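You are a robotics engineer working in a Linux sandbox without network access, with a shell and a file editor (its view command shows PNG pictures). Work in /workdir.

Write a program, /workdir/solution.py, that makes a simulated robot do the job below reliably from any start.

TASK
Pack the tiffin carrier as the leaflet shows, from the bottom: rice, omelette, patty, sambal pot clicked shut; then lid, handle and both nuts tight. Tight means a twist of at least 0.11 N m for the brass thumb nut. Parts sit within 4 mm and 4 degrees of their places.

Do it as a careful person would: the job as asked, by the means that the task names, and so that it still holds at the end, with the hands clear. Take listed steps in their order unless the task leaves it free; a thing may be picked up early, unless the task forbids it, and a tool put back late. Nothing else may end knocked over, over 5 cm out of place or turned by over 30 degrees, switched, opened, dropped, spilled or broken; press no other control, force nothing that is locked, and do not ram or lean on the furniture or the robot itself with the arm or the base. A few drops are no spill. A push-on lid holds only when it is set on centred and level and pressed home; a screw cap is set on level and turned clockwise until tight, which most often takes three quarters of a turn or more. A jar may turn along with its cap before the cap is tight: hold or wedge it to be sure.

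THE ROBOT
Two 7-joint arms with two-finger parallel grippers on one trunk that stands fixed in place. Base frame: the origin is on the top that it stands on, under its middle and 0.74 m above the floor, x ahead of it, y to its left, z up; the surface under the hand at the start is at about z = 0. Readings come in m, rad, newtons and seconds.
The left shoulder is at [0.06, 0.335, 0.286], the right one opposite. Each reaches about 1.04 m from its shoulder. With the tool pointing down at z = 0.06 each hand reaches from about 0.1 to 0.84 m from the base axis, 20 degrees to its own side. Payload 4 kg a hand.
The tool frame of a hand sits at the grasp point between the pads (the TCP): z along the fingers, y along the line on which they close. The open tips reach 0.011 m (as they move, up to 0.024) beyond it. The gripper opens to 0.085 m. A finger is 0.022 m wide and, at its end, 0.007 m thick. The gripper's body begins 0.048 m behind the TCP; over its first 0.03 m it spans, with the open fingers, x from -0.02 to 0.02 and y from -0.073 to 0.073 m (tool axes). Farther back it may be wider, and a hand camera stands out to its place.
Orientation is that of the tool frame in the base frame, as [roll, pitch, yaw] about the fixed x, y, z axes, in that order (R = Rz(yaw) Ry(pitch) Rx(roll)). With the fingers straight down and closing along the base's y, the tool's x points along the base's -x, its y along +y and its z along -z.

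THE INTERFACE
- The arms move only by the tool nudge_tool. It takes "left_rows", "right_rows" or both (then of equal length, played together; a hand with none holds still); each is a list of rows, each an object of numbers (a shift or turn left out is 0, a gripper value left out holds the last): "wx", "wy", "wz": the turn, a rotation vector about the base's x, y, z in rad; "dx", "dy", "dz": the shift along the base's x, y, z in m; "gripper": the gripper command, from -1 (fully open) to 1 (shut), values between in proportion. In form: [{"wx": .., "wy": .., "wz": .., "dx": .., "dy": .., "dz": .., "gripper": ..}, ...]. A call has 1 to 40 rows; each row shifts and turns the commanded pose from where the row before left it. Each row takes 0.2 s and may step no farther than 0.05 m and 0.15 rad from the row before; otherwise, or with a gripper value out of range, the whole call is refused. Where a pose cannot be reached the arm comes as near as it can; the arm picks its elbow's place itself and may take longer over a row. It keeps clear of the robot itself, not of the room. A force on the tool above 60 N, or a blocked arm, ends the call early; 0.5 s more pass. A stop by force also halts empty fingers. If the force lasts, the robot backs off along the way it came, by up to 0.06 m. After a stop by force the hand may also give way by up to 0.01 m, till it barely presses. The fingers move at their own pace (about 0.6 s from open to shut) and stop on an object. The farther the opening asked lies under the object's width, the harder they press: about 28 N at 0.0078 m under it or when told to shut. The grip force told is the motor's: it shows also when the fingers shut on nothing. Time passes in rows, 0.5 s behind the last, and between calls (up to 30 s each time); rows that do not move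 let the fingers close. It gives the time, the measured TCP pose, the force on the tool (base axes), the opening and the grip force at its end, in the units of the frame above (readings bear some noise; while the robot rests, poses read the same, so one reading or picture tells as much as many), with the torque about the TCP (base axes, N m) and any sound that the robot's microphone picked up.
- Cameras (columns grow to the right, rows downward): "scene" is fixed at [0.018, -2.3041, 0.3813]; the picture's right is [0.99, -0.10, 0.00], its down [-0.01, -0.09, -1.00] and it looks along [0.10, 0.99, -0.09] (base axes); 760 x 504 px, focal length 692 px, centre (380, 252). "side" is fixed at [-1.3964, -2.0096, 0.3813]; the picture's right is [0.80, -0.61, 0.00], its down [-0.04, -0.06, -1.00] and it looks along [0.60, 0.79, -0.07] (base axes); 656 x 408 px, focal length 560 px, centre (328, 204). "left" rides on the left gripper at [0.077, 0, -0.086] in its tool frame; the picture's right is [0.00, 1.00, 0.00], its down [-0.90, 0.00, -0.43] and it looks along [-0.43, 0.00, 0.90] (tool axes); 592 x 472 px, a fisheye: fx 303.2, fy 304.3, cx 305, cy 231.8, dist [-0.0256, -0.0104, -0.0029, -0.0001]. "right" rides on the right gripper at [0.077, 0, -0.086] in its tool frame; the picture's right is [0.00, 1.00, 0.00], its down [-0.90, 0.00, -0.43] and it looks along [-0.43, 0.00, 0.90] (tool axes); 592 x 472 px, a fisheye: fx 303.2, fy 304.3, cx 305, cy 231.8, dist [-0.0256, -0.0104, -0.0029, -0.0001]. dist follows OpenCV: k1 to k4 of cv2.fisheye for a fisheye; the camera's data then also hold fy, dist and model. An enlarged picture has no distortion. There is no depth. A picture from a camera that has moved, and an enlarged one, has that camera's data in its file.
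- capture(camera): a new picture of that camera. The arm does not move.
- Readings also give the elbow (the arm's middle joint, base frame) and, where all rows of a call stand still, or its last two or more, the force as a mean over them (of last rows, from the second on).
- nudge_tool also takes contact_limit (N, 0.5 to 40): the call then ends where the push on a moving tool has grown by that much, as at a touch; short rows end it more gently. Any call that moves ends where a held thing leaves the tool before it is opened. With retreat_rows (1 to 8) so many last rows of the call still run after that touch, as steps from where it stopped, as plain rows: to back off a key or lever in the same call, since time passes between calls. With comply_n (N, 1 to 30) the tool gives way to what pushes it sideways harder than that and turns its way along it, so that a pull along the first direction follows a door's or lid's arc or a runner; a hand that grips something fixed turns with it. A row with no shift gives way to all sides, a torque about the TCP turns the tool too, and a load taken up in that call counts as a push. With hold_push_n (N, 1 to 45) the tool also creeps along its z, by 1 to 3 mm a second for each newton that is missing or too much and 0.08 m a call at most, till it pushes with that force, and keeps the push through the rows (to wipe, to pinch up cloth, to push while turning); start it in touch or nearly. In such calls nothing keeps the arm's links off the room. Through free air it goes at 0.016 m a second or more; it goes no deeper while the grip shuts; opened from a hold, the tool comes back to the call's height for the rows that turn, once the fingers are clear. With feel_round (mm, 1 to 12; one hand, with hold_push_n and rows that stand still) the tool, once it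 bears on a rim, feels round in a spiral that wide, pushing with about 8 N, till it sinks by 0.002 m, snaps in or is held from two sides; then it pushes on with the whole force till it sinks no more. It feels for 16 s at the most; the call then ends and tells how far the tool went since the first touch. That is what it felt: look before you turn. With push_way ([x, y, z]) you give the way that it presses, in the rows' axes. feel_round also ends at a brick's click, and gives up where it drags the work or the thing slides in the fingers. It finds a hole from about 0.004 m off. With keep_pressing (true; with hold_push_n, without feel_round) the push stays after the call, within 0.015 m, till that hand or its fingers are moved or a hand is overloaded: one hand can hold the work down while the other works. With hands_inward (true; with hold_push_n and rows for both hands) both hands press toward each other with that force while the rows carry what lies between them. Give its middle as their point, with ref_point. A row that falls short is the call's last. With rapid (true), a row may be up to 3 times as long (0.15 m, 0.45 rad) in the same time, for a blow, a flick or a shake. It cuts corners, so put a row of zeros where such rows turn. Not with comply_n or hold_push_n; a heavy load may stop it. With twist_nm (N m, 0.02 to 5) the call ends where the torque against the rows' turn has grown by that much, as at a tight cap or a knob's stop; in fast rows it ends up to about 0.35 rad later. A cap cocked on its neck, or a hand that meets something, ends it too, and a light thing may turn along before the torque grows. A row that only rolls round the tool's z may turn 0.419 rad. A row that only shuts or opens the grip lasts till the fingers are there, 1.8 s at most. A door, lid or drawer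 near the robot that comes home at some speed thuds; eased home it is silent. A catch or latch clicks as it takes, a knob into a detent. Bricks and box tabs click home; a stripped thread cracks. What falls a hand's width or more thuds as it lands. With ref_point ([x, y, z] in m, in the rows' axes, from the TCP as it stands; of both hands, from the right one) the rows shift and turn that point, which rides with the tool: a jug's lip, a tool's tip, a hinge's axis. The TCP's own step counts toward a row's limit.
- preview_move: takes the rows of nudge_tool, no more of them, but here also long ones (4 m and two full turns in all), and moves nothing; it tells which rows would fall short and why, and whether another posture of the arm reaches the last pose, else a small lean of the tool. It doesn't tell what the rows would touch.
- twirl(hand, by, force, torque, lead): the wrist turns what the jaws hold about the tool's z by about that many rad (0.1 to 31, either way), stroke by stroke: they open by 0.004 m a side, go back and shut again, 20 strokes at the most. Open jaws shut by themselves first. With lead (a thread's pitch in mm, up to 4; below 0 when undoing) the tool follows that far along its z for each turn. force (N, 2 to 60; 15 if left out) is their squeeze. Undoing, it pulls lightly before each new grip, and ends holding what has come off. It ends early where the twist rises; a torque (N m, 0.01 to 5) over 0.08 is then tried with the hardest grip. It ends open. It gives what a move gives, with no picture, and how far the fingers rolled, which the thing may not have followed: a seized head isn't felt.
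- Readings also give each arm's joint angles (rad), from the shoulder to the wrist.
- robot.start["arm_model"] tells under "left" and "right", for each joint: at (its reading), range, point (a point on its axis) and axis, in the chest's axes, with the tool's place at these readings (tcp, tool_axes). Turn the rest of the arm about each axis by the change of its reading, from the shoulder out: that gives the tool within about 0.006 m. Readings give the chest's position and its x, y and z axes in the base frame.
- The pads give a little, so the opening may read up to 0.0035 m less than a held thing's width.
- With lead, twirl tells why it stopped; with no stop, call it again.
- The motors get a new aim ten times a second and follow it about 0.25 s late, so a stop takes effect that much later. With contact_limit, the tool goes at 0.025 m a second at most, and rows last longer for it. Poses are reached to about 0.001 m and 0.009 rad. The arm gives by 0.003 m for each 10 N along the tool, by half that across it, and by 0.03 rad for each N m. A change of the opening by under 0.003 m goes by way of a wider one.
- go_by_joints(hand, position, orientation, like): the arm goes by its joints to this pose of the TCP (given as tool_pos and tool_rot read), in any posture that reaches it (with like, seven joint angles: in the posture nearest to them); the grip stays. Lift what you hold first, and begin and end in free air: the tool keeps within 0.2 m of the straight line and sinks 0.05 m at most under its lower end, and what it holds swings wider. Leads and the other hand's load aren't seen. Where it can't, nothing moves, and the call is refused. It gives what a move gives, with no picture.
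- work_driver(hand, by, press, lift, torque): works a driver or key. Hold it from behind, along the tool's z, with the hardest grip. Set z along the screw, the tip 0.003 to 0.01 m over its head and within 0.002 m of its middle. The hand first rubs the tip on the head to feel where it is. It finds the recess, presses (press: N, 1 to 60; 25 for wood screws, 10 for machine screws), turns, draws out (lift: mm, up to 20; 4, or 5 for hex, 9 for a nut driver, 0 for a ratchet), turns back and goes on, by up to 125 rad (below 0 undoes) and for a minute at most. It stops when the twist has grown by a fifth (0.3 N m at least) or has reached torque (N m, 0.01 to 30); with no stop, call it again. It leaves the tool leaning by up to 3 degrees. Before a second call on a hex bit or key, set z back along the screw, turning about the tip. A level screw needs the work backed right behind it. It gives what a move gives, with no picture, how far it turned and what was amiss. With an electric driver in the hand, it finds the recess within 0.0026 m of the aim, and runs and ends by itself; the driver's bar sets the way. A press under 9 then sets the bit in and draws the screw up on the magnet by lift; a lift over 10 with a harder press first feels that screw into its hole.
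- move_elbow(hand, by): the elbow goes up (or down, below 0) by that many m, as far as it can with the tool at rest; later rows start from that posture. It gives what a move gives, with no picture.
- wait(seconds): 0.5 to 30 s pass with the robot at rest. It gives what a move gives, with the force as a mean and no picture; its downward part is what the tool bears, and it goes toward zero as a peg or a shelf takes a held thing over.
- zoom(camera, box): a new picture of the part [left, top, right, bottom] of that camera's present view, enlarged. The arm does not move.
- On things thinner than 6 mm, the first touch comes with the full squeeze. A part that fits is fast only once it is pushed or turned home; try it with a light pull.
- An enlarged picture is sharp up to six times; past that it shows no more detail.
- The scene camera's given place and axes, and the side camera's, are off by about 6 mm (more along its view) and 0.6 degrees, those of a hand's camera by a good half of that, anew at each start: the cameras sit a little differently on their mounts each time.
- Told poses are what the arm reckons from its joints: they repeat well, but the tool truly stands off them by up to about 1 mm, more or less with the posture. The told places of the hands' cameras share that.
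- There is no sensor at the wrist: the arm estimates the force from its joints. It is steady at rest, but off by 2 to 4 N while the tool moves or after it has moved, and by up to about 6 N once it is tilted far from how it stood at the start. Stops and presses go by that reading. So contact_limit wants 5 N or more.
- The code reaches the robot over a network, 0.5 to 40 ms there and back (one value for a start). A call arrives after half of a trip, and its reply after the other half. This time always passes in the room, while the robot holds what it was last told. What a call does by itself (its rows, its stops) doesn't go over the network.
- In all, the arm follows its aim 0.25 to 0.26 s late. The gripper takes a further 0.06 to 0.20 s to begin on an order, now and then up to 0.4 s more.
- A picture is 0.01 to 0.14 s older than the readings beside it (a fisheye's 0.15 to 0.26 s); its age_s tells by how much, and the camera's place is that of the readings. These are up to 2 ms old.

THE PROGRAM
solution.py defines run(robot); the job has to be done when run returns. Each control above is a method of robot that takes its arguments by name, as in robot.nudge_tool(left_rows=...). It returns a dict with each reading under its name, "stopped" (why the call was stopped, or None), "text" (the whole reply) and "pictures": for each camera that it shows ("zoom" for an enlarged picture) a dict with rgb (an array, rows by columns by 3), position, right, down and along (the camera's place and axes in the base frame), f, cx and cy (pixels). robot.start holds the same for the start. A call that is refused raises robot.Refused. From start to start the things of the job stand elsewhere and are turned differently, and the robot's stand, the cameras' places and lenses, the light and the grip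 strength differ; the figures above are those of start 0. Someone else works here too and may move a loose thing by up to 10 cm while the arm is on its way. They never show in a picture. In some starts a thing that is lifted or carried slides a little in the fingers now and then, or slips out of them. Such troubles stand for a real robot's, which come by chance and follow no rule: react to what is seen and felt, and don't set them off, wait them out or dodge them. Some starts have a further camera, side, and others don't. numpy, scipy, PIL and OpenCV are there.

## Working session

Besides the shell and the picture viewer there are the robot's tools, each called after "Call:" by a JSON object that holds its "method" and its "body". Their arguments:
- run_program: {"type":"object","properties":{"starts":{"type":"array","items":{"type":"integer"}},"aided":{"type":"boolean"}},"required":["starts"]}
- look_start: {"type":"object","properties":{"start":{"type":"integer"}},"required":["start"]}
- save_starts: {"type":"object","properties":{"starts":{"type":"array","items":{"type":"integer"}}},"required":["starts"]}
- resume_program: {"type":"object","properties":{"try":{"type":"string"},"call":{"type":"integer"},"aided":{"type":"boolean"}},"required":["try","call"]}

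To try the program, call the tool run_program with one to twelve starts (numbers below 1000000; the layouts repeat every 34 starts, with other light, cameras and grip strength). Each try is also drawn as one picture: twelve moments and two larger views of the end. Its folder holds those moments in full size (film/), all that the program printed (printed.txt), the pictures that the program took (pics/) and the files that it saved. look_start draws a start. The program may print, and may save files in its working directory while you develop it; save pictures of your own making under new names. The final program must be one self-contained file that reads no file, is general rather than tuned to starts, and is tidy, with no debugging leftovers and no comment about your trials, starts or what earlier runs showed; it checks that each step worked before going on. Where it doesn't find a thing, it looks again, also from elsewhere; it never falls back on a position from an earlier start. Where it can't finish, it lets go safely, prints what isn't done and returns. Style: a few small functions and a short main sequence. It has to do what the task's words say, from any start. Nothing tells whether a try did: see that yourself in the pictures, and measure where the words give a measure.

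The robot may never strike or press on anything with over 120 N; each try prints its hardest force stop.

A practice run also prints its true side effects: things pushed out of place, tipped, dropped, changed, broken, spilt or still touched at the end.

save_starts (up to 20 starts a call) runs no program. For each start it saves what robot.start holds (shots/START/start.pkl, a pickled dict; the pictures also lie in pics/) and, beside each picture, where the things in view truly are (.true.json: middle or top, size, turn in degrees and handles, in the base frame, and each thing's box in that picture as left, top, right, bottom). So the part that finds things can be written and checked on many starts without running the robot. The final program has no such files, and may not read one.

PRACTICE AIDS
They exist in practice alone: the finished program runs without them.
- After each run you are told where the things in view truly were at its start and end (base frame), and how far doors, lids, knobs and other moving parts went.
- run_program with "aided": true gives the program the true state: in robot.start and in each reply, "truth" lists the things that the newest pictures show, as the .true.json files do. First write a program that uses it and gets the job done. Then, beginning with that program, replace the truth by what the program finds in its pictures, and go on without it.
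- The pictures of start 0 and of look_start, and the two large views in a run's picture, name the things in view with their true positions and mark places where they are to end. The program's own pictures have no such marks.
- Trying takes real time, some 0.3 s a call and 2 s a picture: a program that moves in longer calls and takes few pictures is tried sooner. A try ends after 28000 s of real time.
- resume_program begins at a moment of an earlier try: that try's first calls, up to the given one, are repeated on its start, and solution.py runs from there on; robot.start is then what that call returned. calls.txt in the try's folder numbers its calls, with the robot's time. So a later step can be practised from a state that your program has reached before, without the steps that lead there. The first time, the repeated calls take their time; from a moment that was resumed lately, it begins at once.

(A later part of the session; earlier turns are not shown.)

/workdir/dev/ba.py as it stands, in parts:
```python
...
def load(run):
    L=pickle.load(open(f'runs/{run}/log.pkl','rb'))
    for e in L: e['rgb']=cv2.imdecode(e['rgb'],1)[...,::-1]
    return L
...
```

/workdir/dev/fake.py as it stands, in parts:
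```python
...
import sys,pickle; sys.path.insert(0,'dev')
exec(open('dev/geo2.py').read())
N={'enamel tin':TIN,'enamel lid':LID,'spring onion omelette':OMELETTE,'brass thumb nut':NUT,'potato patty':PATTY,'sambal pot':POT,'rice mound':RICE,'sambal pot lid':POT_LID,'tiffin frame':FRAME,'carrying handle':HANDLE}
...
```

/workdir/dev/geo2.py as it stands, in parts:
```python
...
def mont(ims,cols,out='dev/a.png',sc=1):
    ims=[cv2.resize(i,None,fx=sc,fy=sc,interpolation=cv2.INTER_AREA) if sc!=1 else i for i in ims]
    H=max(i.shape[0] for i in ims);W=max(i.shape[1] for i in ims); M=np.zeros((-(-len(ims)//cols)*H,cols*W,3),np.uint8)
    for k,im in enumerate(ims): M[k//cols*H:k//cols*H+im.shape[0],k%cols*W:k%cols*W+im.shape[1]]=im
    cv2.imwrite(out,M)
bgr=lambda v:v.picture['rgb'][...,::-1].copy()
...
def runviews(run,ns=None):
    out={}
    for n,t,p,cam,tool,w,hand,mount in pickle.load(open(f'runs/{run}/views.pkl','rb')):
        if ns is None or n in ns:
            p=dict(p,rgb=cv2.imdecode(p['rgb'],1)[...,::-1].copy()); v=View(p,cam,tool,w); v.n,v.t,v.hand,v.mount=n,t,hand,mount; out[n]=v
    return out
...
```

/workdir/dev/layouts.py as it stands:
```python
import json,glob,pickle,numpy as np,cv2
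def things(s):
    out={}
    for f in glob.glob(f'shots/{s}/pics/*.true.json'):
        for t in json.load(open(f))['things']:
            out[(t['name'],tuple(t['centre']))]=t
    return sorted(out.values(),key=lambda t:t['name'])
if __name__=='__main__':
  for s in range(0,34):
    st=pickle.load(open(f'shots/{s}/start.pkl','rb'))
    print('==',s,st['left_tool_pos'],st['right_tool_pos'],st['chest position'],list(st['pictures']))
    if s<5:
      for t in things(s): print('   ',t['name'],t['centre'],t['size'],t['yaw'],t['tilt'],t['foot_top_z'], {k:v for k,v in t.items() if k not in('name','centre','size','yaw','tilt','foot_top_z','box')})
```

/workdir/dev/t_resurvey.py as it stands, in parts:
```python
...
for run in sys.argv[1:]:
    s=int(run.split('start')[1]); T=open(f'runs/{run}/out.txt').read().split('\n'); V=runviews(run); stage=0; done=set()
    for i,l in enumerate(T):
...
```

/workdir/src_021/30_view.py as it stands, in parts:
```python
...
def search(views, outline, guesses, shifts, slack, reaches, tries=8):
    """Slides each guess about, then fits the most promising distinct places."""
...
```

Call:
{"method": "run_program", "body": {"starts": [0,3,5,7,9,10,12,15,18,22,26,31], "aided": true}}

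```text
start 0: the program ran to its end; ended at 1801 s after 975 calls; force stops 0; side effects: tf tin was dropped, not set down; tf rice was dropped, not set down; tf tin was dropped, not set down; tf tin was dropped, not set down; picture: runs/022_start0/film.png
truly, at the start (base frame, m): tiffin frame middle [0.269, 0.201, 0.119], turned -12.0 degrees; enamel tin middle [0.218, 0.391, 0.031], turned -130.0 degrees; enamel tin middle [0.413, 0.412, 0.031], turned -90.0 degrees; enamel tin middle [0.197, 0.021, 0.031], turned -157.0 degrees; enamel tin middle [0.436, 0.052, 0.031], turned 176.0 degrees; rice mound middle [0.576, 0.492, 0.016], turned -128.0 degrees; spring onion omelette middle [0.309, 0.601, 0.017], turned 137.0 degrees; potato patty middle [0.498, -0.247, 0.016], turned 80.0 degrees; sambal pot middle [0.379, -0.159, 0.02], turned 79.0 degrees; enamel lid middle [0.164, 0.613, 0.018], turned 166.0 degrees; carrying handle middle [0.453, 0.212, 0.032], turned -90.0 degrees; sambal pot lid middle [0.467, -0.159, 0.014], turned -34.0 degrees; brass thumb nut middle [0.328, 0.071, 0.016], turned 11.0 degrees; brass thumb nut middle [0.17, -0.222, 0.011], turned 154.0 degrees; beige prep board middle [0.338, 0.212, 0.004], turned -90.0 degrees; tiffin leaflet middle [0.635, 0.206, 0.133], turned -90.0 degrees
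truly, at the end (base frame, m): tiffin frame middle [0.269, 0.201, 0.119], turned -12.0 degrees; enamel tin middle [0.268, 0.201, 0.036], turned 168.0 degrees; enamel tin middle [0.268, 0.201, 0.078], turned 168.0 degrees; enamel tin middle [0.268, 0.201, 0.12], turned 168.0 degrees; enamel tin middle [0.42, -0.143, 0.047], turned 157.0 degrees; rice mound middle [0.268, 0.201, 0.032], turned 152.0 degrees; potato patty middle [0.258, 0.188, 0.111], turned -44.0 degrees; sambal pot middle [0.378, -0.162, 0.02], turned 76.0 degrees; enamel lid middle [0.164, 0.613, 0.018], turned 166.0 degrees; carrying handle middle [0.453, 0.212, 0.032], turned -90.0 degrees; sambal pot lid middle [0.489, -0.167, 0.014], turned -30.0 degrees; brass thumb nut middle [0.328, 0.071, 0.016], turned 11.0 degrees; brass thumb nut middle [0.17, -0.222, 0.011], turned 154.0 degrees; orange t-shirt middle [0.284, -0.642, 0.01], its own corners (two of the hem, then the upper outer ends) [[0.492, -0.809, 0.002], [0.489, -0.501, 0.014], [0.261, -0.527, 0.012], [0.259, -0.774, 0.004]], the middle of its top edge [0.083, -0.627, 0.013], 63% lying open
real 2815 s, robot 1801 s, calls 975, cpu 300, seated 4 ['dropped on purpose', 'dropped on purpose', 'dropped on purpose', 'dropped on purpose']

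start 3: the program ran to its end; ended at 2078 s after 1150 calls; force stops 0; side effects: none; picture: runs/022_start3/film.png
truly, at the start (base frame, m): tiffin frame middle [0.323, 0.112, 0.119], turned -90.0 degrees; enamel tin middle [0.288, 0.311, 0.031], turned -5.0 degrees; enamel tin middle [0.437, 0.288, 0.031], turned 89.0 degrees; enamel tin middle [0.164, -0.059, 0.029], turned 85.0 degrees; enamel tin middle [0.388, -0.072, 0.031], turned 35.0 degrees; rice mound middle [0.165, 0.106, 0.021], turned -79.0 degrees; spring onion omelette middle [0.295, 0.495, 0.017], turned 11.0 degrees; potato patty middle [0.397, -0.387, 0.011], turned -174.0 degrees; sambal pot middle [0.492, -0.329, 0.02], turned -31.0 degrees; enamel lid middle [0.491, 0.476, 0.02], turned 117.0 degrees; carrying handle middle [0.453, 0.112, 0.032], turned -90.0 degrees; sambal pot lid middle [0.191, -0.315, 0.014], turned 123.0 degrees; brass thumb nut middle [0.192, -0.394, 0.008], turned -70.0 degrees; brass thumb nut middle [0.394, -0.307, 0.016], turned -5.0 degrees; beige prep board middle [0.338, 0.112, 0.004], turned -90.0 degrees; tiffin leaflet middle [0.628, 0.099, 0.133], turned -91.0 degrees
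truly, at the end (base frame, m): tiffin frame middle [0.323, 0.112, 0.119], turned -90.0 degrees; enamel tin middle [0.323, 0.111, 0.036], turned 90.0 degrees; enamel tin middle [0.323, 0.111, 0.078], turned -90.0 degrees; enamel tin middle [0.321, 0.112, 0.12], turned 90.0 degrees; enamel tin middle [0.319, 0.106, 0.163], turned 30.0 degrees; rice mound middle [0.203, 0.099, 0.024], turned -73.0 degrees; spring onion omelette middle [0.325, 0.104, 0.067], turned 17.0 degrees; potato patty middle [0.321, 0.112, 0.111], turned -133.0 degrees; sambal pot middle [0.492, -0.329, 0.02], turned -31.0 degrees; enamel lid middle [0.491, 0.476, 0.02], turned 117.0 degrees; carrying handle middle [0.453, 0.112, 0.032], turned -90.0 degrees; sambal pot lid middle [0.191, -0.315, 0.014], turned 123.0 degrees; brass thumb nut middle [0.192, -0.394, 0.008], turned -70.0 degrees; brass thumb nut middle [0.394, -0.307, 0.016], turned -5.0 degrees; orange t-shirt middle [0.284, -0.742, 0.01], its own corners (two of the hem, then the upper outer ends) [[0.492, -0.909, 0.002], [0.489, -0.601, 0.014], [0.261, -0.627, 0.012], [0.259, -0.874, 0.004]], the middle of its top edge [0.083, -0.727, 0.013], 63% lying open
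real 3304 s, robot 2078 s, calls 1150, cpu 357, seated 4 ['dropped on purpose', 'there is no way to take hold of the rice', 'there is no way to take hold of the rice', 'there is no way to take hold of the rice']

start 5: the program ran to its end; ended at 2222 s after 1256 calls; force stops 0; side effects: tf handle was dropped, not set down; tf lid was dropped, not set down; tf tin was dropped, not set down; tf rice was dropped, not set down; tf tin was dropped, not set down; picture: runs/022_start5/film.png
truly, at the start (base frame, m): tiffin frame middle [0.342, 0.029, 0.119], turned -27.0 degrees; enamel tin middle [0.253, 0.206, 0.031], turned -90.0 degrees; enamel tin middle [0.408, 0.205, 0.031], turned -90.0 degrees; enamel tin middle [0.167, -0.179, 0.031], turned 47.0 degrees; enamel tin middle [0.425, -0.202, 0.031], turned 100.0 degrees; rice mound middle [0.202, 0.409, 0.024], turned -116.0 degrees; spring onion omelette middle [0.309, 0.367, 0.017], turned -161.0 degrees; potato patty middle [0.184, -0.4, 0.019], turned 147.0 degrees; sambal pot middle [0.379, -0.411, 0.02], turned -72.0 degrees; enamel lid middle [0.481, 0.466, 0.018], turned 106.0 degrees; carrying handle middle [0.473, 0.017, 0.032], turned -84.0 degrees; sambal pot lid middle [0.295, -0.464, 0.01], turned -104.0 degrees; brass thumb nut middle [0.487, -0.392, 0.016], turned 42.0 degrees; brass thumb nut middle [0.582, -0.301, 0.008], turned -114.0 degrees; tiffin leaflet middle [0.626, 0.03, 0.133], turned -90.0 degrees; beige prep board middle [0.332, 0.005, 0.004], turned -90.0 degrees
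truly, at the end (base frame, m): tiffin frame middle [0.342, 0.029, 0.119], turned -27.0 degrees; enamel tin middle [0.343, 0.028, 0.036], turned 154.0 degrees; enamel tin middle [0.342, 0.028, 0.078], turned -27.0 degrees; enamel tin middle [0.343, 0.029, 0.12], turned 153.0 degrees; enamel tin middle [0.343, 0.03, 0.162], turned 153.0 degrees; rice mound middle [0.343, 0.027, 0.032], turned 109.0 degrees; spring onion omelette middle [0.342, 0.027, 0.067], turned 154.0 degrees; potato patty middle [0.343, 0.029, 0.111], turned 132.0 degrees; sambal pot middle [0.343, 0.03, 0.155], turned -80.0 degrees; enamel lid middle [0.342, 0.03, 0.192], turned 66.0 degrees; carrying handle middle [0.342, 0.028, 0.228], turned -26.0 degrees; sambal pot lid middle [0.343, 0.03, 0.166], turned -68.0 degrees; brass thumb nut middle [0.283, 0.059, 0.231], turned -55.0 degrees; brass thumb nut middle [0.401, 0.0, 0.231], turned -106.0 degrees; orange t-shirt middle [0.284, -0.842, 0.01], its own corners (two of the hem, then the upper outer ends) [[0.492, -1.009, 0.002], [0.489, -0.701, 0.014], [0.261, -0.727, 0.012], [0.259, -0.974, 0.004]], the middle of its top edge [0.083, -0.827, 0.013], 63% lying open
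real 3432 s, robot 2222 s, calls 1256, cpu 208, seated 13 ['dropped on purpose', 'stopped in row 8 (left hand): the held thing left t', 'the fingers have no proper hold on the tin', 'stopped in row 6 (right hand): the held thing left ']

start 7: the program ran to its end; ended at 2175 s after 1229 calls; force stops 0; side effects: tf rice was dropped, not set down; tf handle was dropped, not set down; tf tin was dropped, not set down; picture: runs/022_start7/film.png
truly, at the start (base frame, m): tiffin frame middle [0.161, -0.061, 0.119], turned -126.0 degrees; enamel tin middle [0.163, 0.159, 0.031], turned 174.0 degrees; enamel tin middle [0.353, 0.102, 0.031], turned 2.0 degrees; enamel tin middle [0.204, -0.246, 0.031], turned -91.0 degrees; enamel tin middle [0.359, -0.226, 0.031], turned 176.0 degrees; rice mound middle [0.334, 0.211, 0.024], turned 163.0 degrees; spring onion omelette middle [0.264, 0.415, 0.014], turned -26.0 degrees; potato patty middle [0.012, -0.218, 0.011], turned 31.0 degrees; sambal pot middle [0.327, -0.328, 0.02], turned -13.0 degrees; enamel lid middle [0.389, 0.337, 0.02], turned 91.0 degrees; carrying handle middle [0.363, -0.02, 0.032], turned 158.0 degrees; sambal pot lid middle [0.403, -0.486, 0.014], turned 139.0 degrees; brass thumb nut middle [0.268, -0.517, 0.008], turned -101.0 degrees; brass thumb nut middle [0.533, -0.408, 0.008], turned -91.0 degrees; tiffin leaflet middle [0.58, -0.062, 0.133], turned -88.0 degrees; beige prep board middle [0.286, -0.047, 0.004], turned -91.0 degrees
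truly, at the end (base frame, m): tiffin frame middle [0.161, -0.061, 0.119], turned -126.0 degrees; enamel tin middle [0.162, -0.061, 0.036], turned 54.0 degrees; enamel tin middle [0.162, -0.061, 0.078], turned -126.0 degrees; enamel tin middle [0.161, -0.061, 0.12], turned -125.0 degrees; enamel tin middle [0.161, -0.061, 0.162], turned -126.0 degrees; rice mound middle [0.151, -0.071, 0.032], turned 132.0 degrees; potato patty middle [0.155, -0.088, 0.113], turned 39.0 degrees; sambal pot middle [0.162, -0.061, 0.155], turned 62.0 degrees; enamel lid middle [0.161, -0.061, 0.192], turned 15.0 degrees; carrying handle middle [0.161, -0.062, 0.228], turned 54.0 degrees; sambal pot lid middle [0.162, -0.061, 0.166], turned 142.0 degrees; brass thumb nut middle [0.122, -0.114, 0.231], turned -38.0 degrees
real 3473 s, robot 2175 s, calls 1229, cpu 306, seated 11 ['dropped on purpose', 'there is no way to take hold of the rice', 'there is no way to take hold of the rice', 'there is no way to take hold of the rice']

start 9: the program ran to its end; ended at 977 s after 544 calls; force stops 0; side effects: tf tin was dropped, not set down; tf rice was dropped, not set down; tf tin was dropped, not set down; picture: runs/022_start9/film.png
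truly, at the start (base frame, m): tiffin frame middle [0.323, 0.012, 0.119], turned -90.0 degrees; enamel tin middle [0.258, 0.212, 0.031], turned -90.0 degrees; enamel tin middle [0.413, 0.212, 0.031], turned -90.0 degrees; enamel tin middle [0.162, -0.158, 0.029], turned 169.0 degrees; enamel tin middle [0.433, -0.208, 0.031], turned 105.0 degrees; rice mound middle [0.17, 0.345, 0.022], turned -107.0 degrees; spring onion omelette middle [0.267, 0.459, 0.017], turned -46.0 degrees; potato patty middle [0.17, -0.314, 0.017], turned 146.0 degrees; sambal pot middle [0.29, -0.115, 0.02], turned -80.0 degrees; enamel lid middle [0.465, 0.442, 0.02], turned 168.0 degrees; carrying handle middle [0.494, 0.008, 0.032], turned -84.0 degrees; sambal pot lid middle [0.207, -0.452, 0.011], turned 70.0 degrees; brass thumb nut middle [0.439, -0.031, 0.016], turned -178.0 degrees; brass thumb nut middle [0.512, -0.388, 0.012], turned 94.0 degrees; beige prep board middle [0.338, 0.012, 0.004], turned -90.0 degrees; tiffin leaflet middle [0.628, -0.004, 0.133], turned -91.0 degrees
truly, at the end (base frame, m): tiffin frame middle [0.323, 0.012, 0.119], turned -90.0 degrees; enamel tin middle [0.323, 0.011, 0.036], turned -90.0 degrees; enamel tin middle [0.323, 0.011, 0.078], turned -90.0 degrees; enamel tin middle [0.054, 0.09, 0.023], turned 38.0 degrees; enamel tin middle [0.433, -0.208, 0.031], turned 105.0 degrees; rice mound middle [0.323, 0.01, 0.032], turned -77.0 degrees; spring onion omelette middle [0.322, 0.01, 0.067], turned -142.0 degrees; potato patty middle [0.17, -0.314, 0.017], turned 146.0 degrees; sambal pot middle [0.29, -0.115, 0.02], turned -80.0 degrees; enamel lid middle [0.465, 0.442, 0.02], turned 168.0 degrees; carrying handle middle [0.494, 0.008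, 0.032], turned -84.0 degrees; sambal pot lid middle [0.207, -0.452, 0.011], turned 70.0 degrees; brass thumb nut middle [0.439, -0.031, 0.016], turned -178.0 degrees; brass thumb nut middle [0.512, -0.388, 0.012], turned 94.0 degrees; orange t-shirt middle [0.284, -0.842, 0.01], its own corners (two of the hem, then the upper outer ends) [[0.492, -1.009, 0.002], [0.489, -0.701, 0.014], [0.261, -0.727, 0.012], [0.259, -0.974, 0.004]], the middle of its top edge [0.083, -0.827, 0.013], 63% lying open
real 1508 s, robot 977 s, calls 544, cpu 117, seated 4 ['stopped in row 5 (left hand): the held thing left t', 'stopped in row 24 (left hand): the held thing left ', 'dropped on purpose', 'dropped on purpose']

start 10: the program ran to its end; ended at 1751 s after 1027 calls; force stops 0; side effects: tf tin was dropped, not set down; tf tin was dropped, not set down; tf lid was dropped, not set down; tf handle was dropped, not set down; picture: runs/022_start10/film.png
truly, at the start (base frame, m): tiffin frame middle [0.313, -0.075, 0.119], turned -179.0 degrees; enamel tin middle [0.169, 0.135, 0.03], turned 169.0 degrees; enamel tin middle [0.413, 0.112, 0.031], turned -90.0 degrees; enamel tin middle [0.258, -0.255, 0.031], turned 91.0 degrees; enamel tin middle [0.413, -0.288, 0.031], turned -90.0 degrees; rice mound middle [0.149, 0.262, 0.016], turned -114.0 degrees; spring onion omelette middle [0.247, 0.345, 0.017], turned 36.0 degrees; potato patty middle [0.18, -0.466, 0.019], turned 23.0 degrees; sambal pot middle [0.123, -0.206, 0.012], turned -67.0 degrees; enamel lid middle [0.481, 0.337, 0.02], turned 119.0 degrees; carrying handle middle [0.463, -0.114, 0.032], turned -72.0 degrees; sambal pot lid middle [0.331, -0.543, 0.012], turned -123.0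 degrees; brass thumb nut middle [0.282, -0.384, 0.016], turned 9.0 degrees; brass thumb nut middle [0.485, -0.512, 0.016], turned 139.0 degrees; tiffin leaflet middle [0.623, -0.081, 0.133], turned -92.0 degrees; beige prep board middle [0.338, -0.088, 0.004], turned -90.0 degrees
truly, at the end (base frame, m): tiffin frame middle [0.313, -0.075, 0.119], turned -179.0 degrees; enamel tin middle [0.313, -0.075, 0.036], turned -179.0 degrees; enamel tin middle [0.313, -0.074, 0.078], turned 1.0 degrees; enamel tin middle [0.314, -0.075, 0.12], turned 1.0 degrees; enamel tin middle [0.313, -0.076, 0.162], turned 2.0 degrees; rice mound middle [0.313, -0.075, 0.032], turned -14.0 degrees; spring onion omelette middle [0.313, -0.075, 0.067], turned -42.0 degrees; potato patty middle [0.313, -0.075, 0.111], turned 94.0 degrees; sambal pot middle [0.313, -0.077, 0.155], turned -156.0 degrees; enamel lid middle [0.314, -0.075, 0.192], turned 113.0 degrees; carrying handle middle [0.234, 0.073, 0.02], turned 62.0 degrees; sambal pot lid middle [0.313, -0.077, 0.166], turned -81.0 degrees; brass thumb nut middle [0.282, -0.384, 0.016], turned 9.0 degrees; brass thumb nut middle [0.485, -0.512, 0.016], turned 139.0 degrees
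real 2742 s, robot 1751 s, calls 1027, cpu 142, seated 10 ['stopped (right hand): the held thing left the tool;', 'dropped on purpose', 'stopped in row 7 (left hand): the held thing left t', 'dropped on purpose']

start 12: the program ran to its end; ended at 1846 s after 1044 calls; force stops 0; side effects: tf lid was dropped, not set down; tf handle was dropped, not set down; tf rice was dropped, not set down; picture: runs/022_start12/film.png
truly, at the start (base frame, m): tiffin frame middle [0.323, 0.212, 0.119], turned -90.0 degrees; enamel tin middle [0.234, 0.388, 0.031], turned -92.0 degrees; enamel tin middle [0.413, 0.412, 0.031], turned -90.0 degrees; enamel tin middle [0.258, 0.012, 0.031], turned -90.0 degrees; enamel tin middle [0.413, 0.012, 0.031], turned -90.0 degrees; rice mound middle [0.041, 0.49, 0.016], turned -31.0 degrees; spring onion omelette middle [0.185, 0.633, 0.017], turned -159.0 degrees; potato patty middle [0.205, 0.218, 0.019], turned -75.0 degrees; sambal pot middle [0.511, -0.109, 0.017], turned -162.0 degrees; enamel lid middle [0.337, 0.672, 0.018], turned 14.0 degrees; carrying handle middle [0.414, 0.235, 0.032], turned 87.0 degrees; sambal pot lid middle [0.116, 0.024, 0.006], turned -159.0 degrees; brass thumb nut middle [0.382, -0.188, 0.016], turned 156.0 degrees; brass thumb nut middle [0.275, -0.22, 0.016], turned 145.0 degrees; beige prep board middle [0.338, 0.212, 0.004], turned -90.0 degrees; tiffin leaflet middle [0.634, 0.187, 0.133], turned -90.0 degrees
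truly, at the end (base frame, m): tiffin frame middle [0.323, 0.212, 0.119], turned -90.0 degrees; enamel tin middle [0.323, 0.212, 0.036], turned -90.0 degrees; enamel tin middle [0.323, 0.213, 0.078], turned 90.0 degrees; enamel tin middle [0.323, 0.211, 0.12], turned -90.0 degrees; enamel tin middle [0.323, 0.211, 0.162], turned -90.0 degrees; spring onion omelette middle [0.323, 0.213, 0.067], turned 101.0 degrees; potato patty middle [0.322, 0.211, 0.111], turned -3.0 degrees; sambal pot middle [0.323, 0.211, 0.155], turned -122.0 degrees; enamel lid middle [0.323, 0.212, 0.192], turned -36.0 degrees; carrying handle middle [0.323, 0.212, 0.228], turned -90.0 degrees; sambal pot lid middle [0.323, 0.211, 0.166], turned -121.0 degrees; brass thumb nut middle [0.323, 0.146, 0.231], turned -125.0 degrees; brass thumb nut middle [0.323, 0.278, 0.231], turned 175.0 degrees; orange t-shirt middle [0.284, -0.642, 0.01], its own corners (two of the hem, then the upper outer ends) [[0.492, -0.809, 0.002], [0.489, -0.501, 0.014], [0.261, -0.527, 0.012], [0.259, -0.774, 0.004]], the middle of its top edge [0.083, -0.627, 0.013], 63% lying open
real 2977 s, robot 1846 s, calls 1044, cpu 134, seated 13 ['the left arm does not reach there', 'dropped on purpose', 'dropped on purpose', 'dropped on purpose']

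start 15: the program ran to its end; ended at 400 s after 210 calls; force stops 0; side effects: none; picture: runs/022_start15/film.png
truly, at the start (base frame, m): tiffin frame middle [0.323, -0.188, 0.119], turned -90.0 degrees; enamel tin middle [0.258, 0.012, 0.031], turned -90.0 degrees; enamel tin middle [0.413, 0.012, 0.031], turned -90.0 degrees; enamel tin middle [0.168, -0.53, 0.03], turned 149.0 degrees; enamel tin middle [0.413, -0.388, 0.031], turned -90.0 degrees; rice mound middle [0.186, 0.138, 0.024], turned 5.0 degrees; spring onion omelette middle [0.324, 0.258, 0.017], turned 105.0 degrees; potato patty middle [0.227, -0.72, 0.011], turned 2.0 degrees; sambal pot middle [0.183, -0.392, 0.02], turned 118.0 degrees; enamel lid middle [0.429, 0.213, 0.02], turned 0.0 degrees; carrying handle middle [0.462, -0.157, 0.032], turned 103.0 degrees; sambal pot lid middle [0.376, -0.724, 0.006], turned -165.0 degrees; brass thumb nut middle [0.226, -0.311, 0.016], turned -66.0 degrees; brass thumb nut middle [0.584, -0.483, 0.008], turned -89.0 degrees; beige prep board middle [0.338, -0.188, 0.004], turned -90.0 degrees; tiffin leaflet middle [0.626, -0.161, 0.133], turned -87.0 degrees
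truly, at the end (base frame, m): tiffin frame middle [0.323, -0.188, 0.119], turned -90.0 degrees; enamel tin middle [0.245, -0.079, 0.031], turned 120.0 degrees; enamel tin middle [0.413, 0.012, 0.031], turned -90.0 degrees; enamel tin middle [0.168, -0.53, 0.03], turned 149.0 degrees; enamel tin middle [0.413, -0.388, 0.031], turned -90.0 degrees; rice mound middle [0.186, 0.138, 0.024], turned 5.0 degrees; spring onion omelette middle [0.324, 0.258, 0.017], turned 105.0 degrees; potato patty middle [0.227, -0.72, 0.011], turned 2.0 degrees; sambal pot middle [0.183, -0.392, 0.02], turned 118.0 degrees; enamel lid middle [0.429, 0.213, 0.02], turned 0.0 degrees; carrying handle middle [0.462, -0.157, 0.032], turned 103.0 degrees; sambal pot lid middle [0.376, -0.724, 0.006], turned -165.0 degrees; brass thumb nut middle [0.226, -0.311, 0.016], turned -66.0 degrees; brass thumb nut middle [0.584, -0.483, 0.008], turned -89.0 degrees
real 591 s, robot 400 s, calls 210, cpu 60, seated 0 ['dropped on purpose', 'stopped in row 8 (left hand): the force on the tool', 'stopped in row 8 (left hand): the force on the tool', 'stopped in row 8 (left hand): the force on the tool']

start 18: the program ran to its end; ended at 1652 s after 967 calls; force stops 0; side effects: tf lid was dropped, not set down; tf handle was dropped, not set down; tf tin was dropped, not set down; picture: runs/022_start18/film.png
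truly, at the start (base frame, m): tiffin frame middle [0.223, -0.152, 0.119], turned 109.0 degrees; enamel tin middle [0.192, 0.042, 0.031], turned 5.0 degrees; enamel tin middle [0.377, 0.092, 0.031], turned -14.0 degrees; enamel tin middle [0.208, -0.338, 0.031], turned -90.0 degrees; enamel tin middle [0.363, -0.338, 0.031], turned -90.0 degrees; rice mound middle [0.052, 0.219, 0.016], turned 127.0 degrees; spring onion omelette middle [0.252, 0.306, 0.017], turned -135.0 degrees; potato patty middle [0.549, -0.615, 0.011], turned -107.0 degrees; sambal pot middle [0.118, -0.546, 0.018], turned -76.0 degrees; enamel lid middle [0.475, 0.256, 0.017], turned 111.0 degrees; carrying handle middle [0.403, -0.138, 0.032], turned -90.0 degrees; sambal pot lid middle [0.454, -0.503, 0.012], turned 169.0 degrees; brass thumb nut middle [0.544, -0.424, 0.008], turned 109.0 degrees; brass thumb nut middle [0.18, -0.631, 0.008], turned -137.0 degrees; tiffin leaflet middle [0.583, -0.16, 0.133], turned -89.0 degrees; beige prep board middle [0.288, -0.138, 0.004], turned -90.0 degrees
truly, at the end (base frame, m): tiffin frame middle [0.223, -0.152, 0.119], turned 109.0 degrees; enamel tin middle [0.223, -0.152, 0.078], turned -71.0 degrees; enamel tin middle [0.223, -0.152, 0.036], turned -71.0 degrees; enamel tin middle [0.222, -0.152, 0.12], turned -71.0 degrees; enamel tin middle [0.223, -0.151, 0.162], turned 109.0 degrees; spring onion omelette middle [0.223, -0.152, 0.067], turned -167.0 degrees; potato patty middle [0.222, -0.151, 0.111], turned 0.0 degrees; sambal pot middle [0.223, -0.149, 0.155], turned -6.0 degrees; enamel lid middle [0.222, -0.152, 0.192], turned 84.0 degrees; carrying handle middle [0.302, -0.149, 0.02], turned -100.0 degrees; sambal pot lid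 middle [0.223, -0.149, 0.166], turned 25.0 degrees; brass thumb nut middle [0.544, -0.424, 0.008], turned 109.0 degrees; brass thumb nut middle [0.18, -0.631, 0.008], turned -137.0 degrees
real 2639 s, robot 1652 s, calls 967, cpu 130, seated 10 ['dropped on purpose', 'dropped on purpose', 'dropped on purpose', 'dropped on purpose']

start 22: the program ran to its end; ended at 1909 s after 1080 calls; force stops 0; side effects: tf lid was dropped, not set down; tf tin was dropped, not set down; tf rice was dropped, not set down; picture: runs/022_start22/film.png
truly, at the start (base frame, m): tiffin frame middle [0.338, 0.241, 0.119], turned -165.0 degrees; enamel tin middle [0.248, 0.386, 0.031], turned -2.0 degrees; enamel tin middle [0.413, 0.412, 0.031], turned -90.0 degrees; enamel tin middle [0.183, -0.012, 0.031], turned 160.0 degrees; enamel tin middle [0.413, 0.012, 0.031], turned -90.0 degrees; rice mound middle [0.19, 0.558, 0.024], turned 117.0 degrees; spring onion omelette middle [0.191, 0.656, 0.017], turned -87.0 degrees; potato patty middle [0.071, -0.154, 0.011], turned -72.0 degrees; sambal pot middle [0.409, -0.11, 0.02], turned -107.0 degrees; enamel lid middle [0.462, 0.599, 0.02], turned -122.0 degrees; carrying handle middle [0.163, 0.235, 0.028], turned -87.0 degrees; sambal pot lid middle [0.478, -0.194, 0.014], turned 65.0 degrees; brass thumb nut middle [0.384, -0.237, 0.016], turned 5.0 degrees; brass thumb nut middle [0.304, 0.053, 0.016], turned 129.0 degrees; tiffin leaflet middle [0.62, 0.154, 0.133], turned -91.0 degrees; beige prep board middle [0.338, 0.212, 0.004], turned -90.0 degrees
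truly, at the end (base frame, m): tiffin frame middle [0.338, 0.241, 0.119], turned -165.0 degrees; enamel tin middle [0.339, 0.24, 0.036], turned 15.0 degrees; enamel tin middle [0.338, 0.241, 0.078], turned -165.0 degrees; enamel tin middle [0.339, 0.241, 0.12], turned 15.0 degrees; enamel tin middle [0.339, 0.241, 0.162], turned 15.0 degrees; spring onion omelette middle [0.336, 0.242, 0.067], turned 108.0 degrees; potato patty middle [0.34, 0.241, 0.111], turned -42.0 degrees; sambal pot middle [0.34, 0.24, 0.155], turned -52.0 degrees; enamel lid middle [0.334, 0.286, 0.196], turned -142.0 degrees; carrying handle middle [0.163, 0.235, 0.028], turned -87.0 degrees; sambal pot lid middle [0.34, 0.24, 0.166], turned 75.0 degrees; brass thumb nut middle [0.384, -0.237, 0.016], turned 5.0 degrees; brass thumb nut middle [0.304, 0.053, 0.016], turned 129.0 degrees; orange t-shirt middle [0.284, -0.642, 0.01], its own corners (two of the hem, then the upper outer ends) [[0.492, -0.809, 0.002], [0.489, -0.501, 0.014], [0.261, -0.527, 0.012], [0.259, -0.774, 0.004]], the middle of its top edge [0.083, -0.627, 0.013], 63% lying open
truly, parts that move: brown mailer front wall turns from 90 (shut) to 0 (open) degrees: 0 at the start, 0 to 0 on the way, 0 at the end
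real 3032 s, robot 1909 s, calls 1080, cpu 232, seated 8 ['dropped on purpose', 'dropped on purpose', 'dropped on purpose', 'the omelette is not to be seen']

start 26: the program ran to its end; ended at 2087 s after 1188 calls; force stops 0; side effects: tf tin was dropped, not set down; tf rice was dropped, not set down; tf lid was dropped, not set down; tf handle was dropped, not set down; picture: runs/022_start26/film.png
truly, at the start (base frame, m): tiffin frame middle [0.271, -0.002, 0.119], turned -85.0 degrees; enamel tin middle [0.218, 0.212, 0.031], turned -21.0 degrees; enamel tin middle [0.409, 0.227, 0.031], turned -89.0 degrees; enamel tin middle [0.199, -0.211, 0.031], turned -28.0 degrees; enamel tin middle [0.415, -0.173, 0.031], turned -89.0 degrees; rice mound middle [0.319, 0.369, 0.024], turned 91.0 degrees; spring onion omelette middle [0.254, 0.457, 0.017], turned 86.0 degrees; potato patty middle [0.448, -0.502, 0.011], turned -79.0 degrees; sambal pot middle [0.501, -0.305, 0.02], turned -97.0 degrees; enamel lid middle [0.506, 0.443, 0.018], turned -24.0 degrees; carrying handle middle [0.452, 0.028, 0.032], turned -89.0 degrees; sambal pot lid middle [0.293, -0.343, 0.014], turned -59.0 degrees; brass thumb nut middle [0.499, -0.395, 0.016], turned -167.0 degrees; brass thumb nut middle [0.188, -0.41, 0.016], turned -24.0 degrees; tiffin leaflet middle [0.628, 0.029, 0.133], turned -88.0 degrees; beige prep board middle [0.337, 0.026, 0.004], turned -89.0 degrees
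truly, at the end (base frame, m): tiffin frame middle [0.272, -0.002, 0.119], turned -85.0 degrees; enamel tin middle [0.273, -0.001, 0.036], turned -85.0 degrees; enamel tin middle [0.273, -0.001, 0.078], turned -85.0 degrees; enamel tin middle [0.273, -0.001, 0.12], turned 95.0 degrees; enamel tin middle [0.273, -0.002, 0.162], turned -85.0 degrees; rice mound middle [0.275, 0.015, 0.032], turned 86.0 degrees; spring onion omelette middle [0.271, -0.006, 0.067], turned 39.0 degrees; potato patty middle [0.273, -0.002, 0.111], turned 11.0 degrees; sambal pot middle [0.273, -0.001, 0.155], turned -29.0 degrees; enamel lid middle [0.272, -0.001, 0.192], turned -54.0 degrees; carrying handle middle [0.272, -0.001, 0.228], turned -85.0 degrees; sambal pot lid middle [0.273, -0.001, 0.166], turned -4.0 degrees; brass thumb nut middle [0.277, -0.068, 0.231], turned -101.0 degrees; brass thumb nut middle [0.266, 0.064, 0.231], turned 67.0 degrees; orange t-shirt middle [0.284, -0.842, 0.01], its own corners (two of the hem, then the upper outer ends) [[0.492, -1.009, 0.002], [0.489, -0.701, 0.014], [0.261, -0.727, 0.012], [0.259, -0.974, 0.004]], the middle of its top edge [0.083, -0.827, 0.013], 63% lying open
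real 3502 s, robot 2087 s, calls 1188, cpu 318, seated 11 ['dropped on purpose', 'there is no way to take hold of the rice', 'there is no way to take hold of the rice', 'there is no way to take hold of the rice']

start 31: the program ran to its end; ended at 1513 s after 784 calls; force stops 0; side effects: tf rice was dropped, not set down; tf tin was dropped, not set down; picture: runs/022_start31/film.png
truly, at the start (base frame, m): tiffin frame middle [0.373, 0.115, 0.119], turned -69.0 degrees; enamel tin middle [0.206, 0.31, 0.031], turned -93.0 degrees; enamel tin middle [0.378, 0.3, 0.031], turned 10.0 degrees; enamel tin middle [0.234, -0.079, 0.031], turned 5.0 degrees; enamel tin middle [0.415, -0.119, 0.031], turned 6.0 degrees; rice mound middle [0.145, 0.489, 0.02], turned 130.0 degrees; spring onion omelette middle [0.299, 0.537, 0.017], turned 46.0 degrees; potato patty middle [0.322, -0.409, 0.011], turned -173.0 degrees; sambal pot middle [0.372, -0.29, 0.02], turned -164.0 degrees; enamel lid middle [0.445, 0.515, 0.02], turned -158.0 degrees; carrying handle middle [0.491, 0.172, 0.032], turned 91.0 degrees; sambal pot lid middle [0.171, -0.244, 0.012], turned -87.0 degrees; brass thumb nut middle [0.492, -0.291, 0.016], turned 160.0 degrees; brass thumb nut middle [0.203, -0.319, 0.016], turned -125.0 degrees; beige prep board middle [0.335, 0.104, 0.004], turned -89.0 degrees; tiffin leaflet middle [0.623, 0.132, 0.133], turned -92.0 degrees
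truly, at the end (base frame, m): tiffin frame middle [0.373, 0.115, 0.119], turned -69.0 degrees; enamel tin middle [0.373, 0.115, 0.036], turned -70.0 degrees; enamel tin middle [0.336, 0.385, 0.031], turned 178.0 degrees; enamel tin middle [0.216, -0.042, 0.031], turned 8.0 degrees; enamel tin middle [0.415, -0.119, 0.031], turned 6.0 degrees; rice mound middle [0.33, 0.404, 0.028], turned 163.0 degrees; spring onion omelette middle [0.299, 0.536, 0.017], turned 49.0 degrees; potato patty middle [0.322, -0.409, 0.011], turned -173.0 degrees; sambal pot middle [0.372, -0.29, 0.02], turned -164.0 degrees; enamel lid middle [0.445, 0.515, 0.02], turned -158.0 degrees; carrying handle middle [0.491, 0.172, 0.032], turned 91.0 degrees; sambal pot lid middle [0.171, -0.244, 0.012], turned -87.0 degrees; brass thumb nut middle [0.492, -0.291, 0.016], turned 160.0 degrees; brass thumb nut middle [0.203, -0.319, 0.016], turned -125.0 degrees; orange t-shirt middle [0.284, -0.742, 0.01], its own corners (two of the hem, then the upper outer ends) [[0.492, -0.909, 0.002], [0.489, -0.601, 0.014], [0.261, -0.627, 0.012], [0.259, -0.874, 0.004]], the middle of its top edge [0.083, -0.727, 0.013], 63% lying open
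real 2287 s, robot 1513 s, calls 784, cpu 204, seated 2 ['dropped on purpose', 'there is no way to take hold of the rice', 'there is no way to take hold of the rice', 'there is no way to take hold of the rice']
```

```bash
cd /workdir; cat > dev/fails.py <<'E'
import sys,glob,pickle,re,numpy as np
tot=bad=0
NM={'tin':'enamel tin','lid':'enamel lid','omelette':'spring onion omelette','nut':'brass thumb nut','patty':'potato patty','sambal pot':'sambal pot','rice':'rice mound','pot lid':'sambal pot lid','handle':'carrying handle'}
for r in sorted(glob.glob(f'runs/{sys.argv[1]}*')):
    T=open(r+'/out.txt').read().split('\n'); L=pickle.load(open(r+'/spy.pkl','rb')); n=0; drop=None; tr=[]
    for l in T:
        m=re.match(r'\[(\d+) ',l)
        if m: n=int(m[1])
        m=re.search(r'frame \[(.*?)\]',l)
        if m: fr=np.array(m[1].split(),float)
        if 'DROP' in l: tot+=1; drop=(n,l.split('DROP')[1]); tr=[]
        if 'UNPACK' in l: tr.append('UNPACK')
        if ' seated' in l and 'UNPACK' not in tr: drop=None; tr=[]
        if l.startswith('Trouble') and 'purpose' not in l: tr.append(l[9:48])
        if l.startswith('Not done'):
            bad+=1; k=l.split(': ')[1]; seen={}
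            for _,_,e in L[(drop or (n-40,))[0]+2:n+1]:
                for i,t in enumerate(e.get('truth') or []):
                    if t['name']==NM[k]: seen[tuple(np.round(t['centre'],2))]=(t['centre'],t['tilt'])
            v=[(np.round((np.array(c)[:2]*1e3-fr[:2])).tolist(),c[2],t) for c,t in seen.values()]
            u=[]; [u.append(x) for x in tr if x not in u]
            print(r[9:],n,k,'| drop',drop,'frame',fr,'\n     rel',v[:4],'\n     ',u); drop=None; tr=[]
print(tot,bad)
E
python dev/fails.py 022
```

```text
start0 486 omelette | drop (316, ' omelette u 0.97 [262.4 137.1 329.4]') frame [269.86 200.81 167.85] 
     rel [([-4.0, 9.0], 0.067, 180)] 
      ['the omelette is not to be seen']
start0 739 patty | drop (569, ' patty u 0.81 [274.1 190.8 330.1]') frame [269.09 201.08 167.72] 
     rel [([-11.0, -14.0], 0.111, 180)] 
      ['the patty is not to be seen']
start0 971 tin | drop (777, ' tin u 0.33 [298.2 130.8 329.8]') frame [269.09 201.08 167.72] 
     rel [([-1.0, -0.0], 0.036, 0), ([-1.0, -0.0], 0.078, 0), ([-1.0, -0.0], 0.12, 0), ([151.0, -344.0], 0.047, 20)] 
      ['the tin is not where it was']
start10 1022 handle | drop (872, ' handle u 0.99 [259.2 -69.5 329.7]') frame [311.02 -74.3    1.1 ] 
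     rel [([-77.0, 147.0], 0.02, 90)] 
      ['the handle is not where it was']
start15 205 tin | drop (36, ' tin u 0.84 [ 308.9 -192.2  330. ]') frame [ 322.73 -189.22   89.93] 
     rel [([-60.0, 23.0], 0.043, 2), ([90.0, 201.0], 0.031, 0), ([-155.0, -341.0], 0.03, 8), ([90.0, -199.0], 0.031, 0)] 
      ['stopped in row 8 (left hand): the force', 'stopped (left hand): the held thing lef']
start18 961 handle | drop (747, ' handle u 0.01 [ 305.9 -165.   330.6]') frame [ 223.48 -152.31  108.62] 
     rel [([86.0, 3.0], 0.02, 90), ([79.0, 3.0], 0.02, 90)] 
      ['the fingers have no proper hold on the ', 'the handle is not where it was']
start22 490 omelette | drop (322, ' omelette u 0.78 [336.2 247.5 330.2]') frame [338.34 241.04  15.16] 
     rel [([-2.0, 1.0], 0.067, 180)] 
      ['the omelette is not to be seen']
start22 1074 lid | drop (905, ' lid u 0.93 [331.4 282.6 329.8]') frame [338.86 241.15  15.35] 
     rel [([-5.0, 45.0], 0.196, 0)] 
      ['the lid is not to be seen']
start26 244 rice | drop (88, ' rice u 0.94 [274.8  10.9 330. ]') frame [273.43  -1.53  94.78] 
     rel [([2.0, 17.0], 0.032, 0)] 
      ['there is no way to take hold of the ric']
start26 517 omelette | drop (346, ' omelette u 0.81 [253.7 -34.8 330.4]') frame [273.27  -0.6   94.95] 
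     rel [([-2.0, -5.0], 0.067, 0)] 
      ['the omelette is not to be seen']
start3 252 rice | drop (83, ' rice u 0.56 [283.6 110.4 330.4]') frame [322.48 110.5   90.02] 
     rel [([-48.0, -2.0], 0.074, 0)] 
      ['there is no way to take hold of the ric']
start3 742 omelette | drop (559, ' omelette u 0.91 [325.5  80.4 330.1]') frame [322.99 111.99  90.09] 
     rel [([2.0, -8.0], 0.067, 0)] 
      ['the omelette is not to be seen']
start3 1144 tin | drop (996, ' tin u 0.61 [306.   52.8 329.6]') frame [322.64 110.61  90.03] 
     rel [([0.0, 0.0], 0.036, 0), ([0.0, 0.0], 0.078, 0), ([-2.0, 1.0], 0.12, 0), ([-4.0, -5.0], 0.163, 6)] 
      ['the tin is not to be seen']
start31 290 rice | drop (121, ' rice u 0.56 [365.1 290.6 329.8]') frame [371.94 114.44 110.62] 
     rel [([-9.0, 186.0], 0.028, 0)] 
      ['there is no way to take hold of the ric']
start31 775 tin | drop None frame [371.68 115.05 110.79] 
     rel [([1.0, -0.0], 0.036, 0), ([-39.0, 276.0], 0.031, 0), ([-156.0, -157.0], 0.031, 0), ([43.0, -234.0], 0.031, 0)] 
      ['stopped in row 24 (left hand): the forc', 'UNPACK', 'stopped in row 8 (right hand): the held', 'stopped in row 8 (left hand): the held ', 'the fingers have no proper hold on the ', 'stopped in row 10 (left hand): the forc']
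start7 248 rice | drop (87, ' rice u 0.72 [173.9 -42.1 329.8]') frame [162.   -61.14  53.68] 
     rel [([-11.0, -10.0], 0.032, 0)] 
      ['there is no way to take hold of the ric']
start7 770 patty | drop (592, ' patty u 0.47 [160.4 -64.8 329.8]') frame [162.97 -60.41  53.87] 
     rel [([-8.0, -28.0], 0.113, 176)] 
      ['the patty is not to be seen']
start9 540 tin | drop (369, ' tin u 0.69 [286.5 137.6 330.7]') frame [321.52  12.33  89.96] 
     rel [([1.0, -1.0], 0.036, 0), ([1.0, -1.0], 0.078, 0), ([-268.0, 78.0], 0.023, 180), ([111.0, -220.0], 0.031, 0)] 
      ['there is no way to take hold of the tin', 'the tin is not where it was']
67 18
```

```bash
cd /workdir; grep -v "hold 0\|  rod " runs/022_start31/out.txt | cut -c1-135 | sed -n '14,24p;38,75p'
```

```text
[89 152s]   squeeze w 55.1 g 4.0
[91 154s]  set down [351.35 624.38  25.7 ]
[101 178s]   lower 1.3 F [1.0, 1.2, -1.9] off [ 0.55 -0.68] 
[103 180s]  plan rice left lean 0 
[110 200s]   locate rice 0.85 at [352.32 624.3    0.02] tilt 0.2 | err [0.35 0.33] foot 0 tilt 0 moved 0.6
[115 208s]   squeeze w 55.7 g 4.2
[121 218s]   ! nudge_tool thud 
[121 218s] DROP rice u 0.56 [365.1 290.6 329.8]
Trouble: dropped on purpose
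[142 252s] survey 12 board [337.15 104.78   0.53] frame [371.94 114.44 110.62]
[142 252s] PACK rice
Not done: rice
[312 567s] survey 11 board [336.59 104.3    0.53] frame [371.94 114.44 110.62]
[312 567s] PACK tin
[312 567s]  plan tin left lean 0 
[319 593s]   locate tin 0.77 at [377.03 300.5    7.81] tilt 0.6 | err [-0.73  0.48] foot 8 tilt 0 dyaw -0.2 moved 2.8
[323 600s]   squeeze w 3.5 g 22.3
[328 606s]   ! nudge_tool thud 
[328 606s] DROP tin u 0.17 [299.3 254.6 330.2]
Trouble: dropped on purpose
[349 640s] survey 11 board [336.85 104.79   0.52] frame [371.94 114.44 110.62]
[349 640s] PACK tin
[349 640s]  plan tin left lean 0 
[356 662s]   locate tin 0.83 at [330.7  237.02   8.22] tilt 0.6 | err [0.52 0.17] foot 8 tilt 0 dyaw 0.0 moved 2.4
[356 662s]  plan tin left lean 1 relay
[361 679s]   locate tin 0.71 at [329.34 237.19   8.11] tilt 0.1 | err [-0.65  0.2 ] foot 8 tilt 0 dyaw 0.2 moved 1.2
Trouble: stopped in row 10 (left hand): the force on the tool changed by as much as was asked; the commanded pose now lies on the row's
[384 715s] survey 11 board [336.61 105.21   0.55] frame [371.94 114.44 110.62]
[384 715s] PACK tin
[384 715s]  plan tin left lean 0 
[391 737s]   locate tin 0.82 at [330.78 237.02   8.06] tilt 0.6 | err [0.6  0.15] foot 8 tilt 0 dyaw -0.0 moved 3.1
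[391 737s]  plan tin left lean 1 relay
[396 753s]   locate tin 0.77 at [329.77 237.57   7.73] tilt 0.2 | err [-0.26  0.49] foot 8 tilt 0 dyaw 0.0 moved 0.9
[401 760s]   squeeze w 3.2 g 21.7
[403 762s]  set down [401.71 349.44  52.47]
[409 776s]   lower 0.0 F [-4.2, -0.6, -2.6] off [ 1.09 -0.34] stop
[411 779s]  plan tin left lean 0 
[416 791s]   locate tin 0.78 at [354.57 325.5    7.73] tilt 0.7 | err [-0.18  0.37] foot 8 tilt 0 dyaw -0.5 moved 0.9
Trouble: stopped in row 10 (left hand): the force on the tool changed by as much as was asked; the commanded pose now lies on the row's
[439 828s] survey 11 board [337.14 104.57   0.53] frame [371.94 114.44 110.62]
[439 828s] PACK tin
[439 828s]  plan tin left lean 0 
[446 861s]   locate tin 0.82 at [356.53 325.26   7.87] tilt 0.3 | err [1.43 0.28] foot 8 tilt 0 dyaw -0.5 moved 1.3
Trouble: stopped in row 10 (left hand): the force on the tool changed by as much as was asked; the commanded pose now lies on the row's
[469 905s] survey 11 board [336.75 104.72   0.44] frame [371.94 114.44 110.62]
[469 905s] PACK tin
[469 905s]  plan tin left lean 0 
[476 930s]   locate tin 0.80 at [356.48 325.08   7.83] tilt 0.1 | err [1.43 0.1 ] foot 8 tilt 0 dyaw -0.4 moved 2.2
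[480 936s]   squeeze w 3.5 g 22.5
```

```bash
cd /workdir; grep -v "hold 0\|  rod " runs/022_start15/out.txt | cut -c1-135 | sed -n '6,24p'; python - <<'E'
exec(open('dev/geo2.py').read())
import re
ims=[]
for run,after in (('022_start15',36),('022_start0',777),('022_start10',872),('022_start18',747),('022_start9',369),('022_start3',996)):
    ns=[int(l[1:].split()[0]) for l in open(f'runs/{run}/out.txt') if ('MISSING' in l or '  locate' in l)]
    ns=[n for n in ns if n>after][:1]
    V=runviews(run,ns or list(range(after,after+30))); v=V[ns[0]] if ns else list(V.values())[1]
    im=bgr(v); cv2.putText(im,f'{run[4:]} {v.n}',(5,22),0,.7,(0,255,255),2); ims.append(im)
mont(ims,3,sc=.7)
E
```

```text
[36 72s]   ! nudge_tool thud 
[36 72s] DROP tin u 0.84 [ 308.9 -192.2  330. ]
Trouble: dropped on purpose
[56 98s] survey 13 board [ 336.4  -187.04    0.04] frame [ 322.55 -188.67   90.36]
[56 98s] PACK tin
[56 98s]  plan tin left lean 0 
[63 120s]   locate tin 0.46 at [ 266.53 -168.55    8.23] tilt 0.2 | err [ 3.46 -0.56] foot 5 tilt 10 dyaw 0.8 moved 6.6
Trouble: stopped in row 8 (left hand): the force on the tool changed by as much as was asked; the commanded pose now lies on the row's 
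[84 146s] survey 13 board [ 336.61 -186.71    0.05] frame [ 322.58 -188.91   90.12]
[84 146s] PACK tin
[84 146s]  plan tin left lean 0 
[91 177s]   locate tin 0.49 at [ 268.87 -169.75    8.15] tilt 0.2 | err [ 4.85 -1.66] foot 5 tilt 10 dyaw 3.0 moved 8.6
Trouble: stopped in row 8 (left hand): the force on the tool changed by as much as was asked; the commanded pose now lies on the row's 
[112 213s] survey 13 board [ 336.5  -186.88    0.01] frame [ 323.03 -188.48   90.29]
[112 213s] PACK tin
[112 213s]  plan tin left lean 0 
[119 236s]   locate tin 0.47 at [ 267.65 -168.87    8.09] tilt 0.3 | err [ 3.78 -0.87] foot 5 tilt 10 dyaw 0.0 moved 6.8
Trouble: stopped in row 8 (left hand): the force on the tool changed by as much as was asked; the commanded pose now lies on the row's 
[142 264s] survey 13 board [ 336.71 -187.12    0.08] frame [ 323.05 -189.03   89.69]
```

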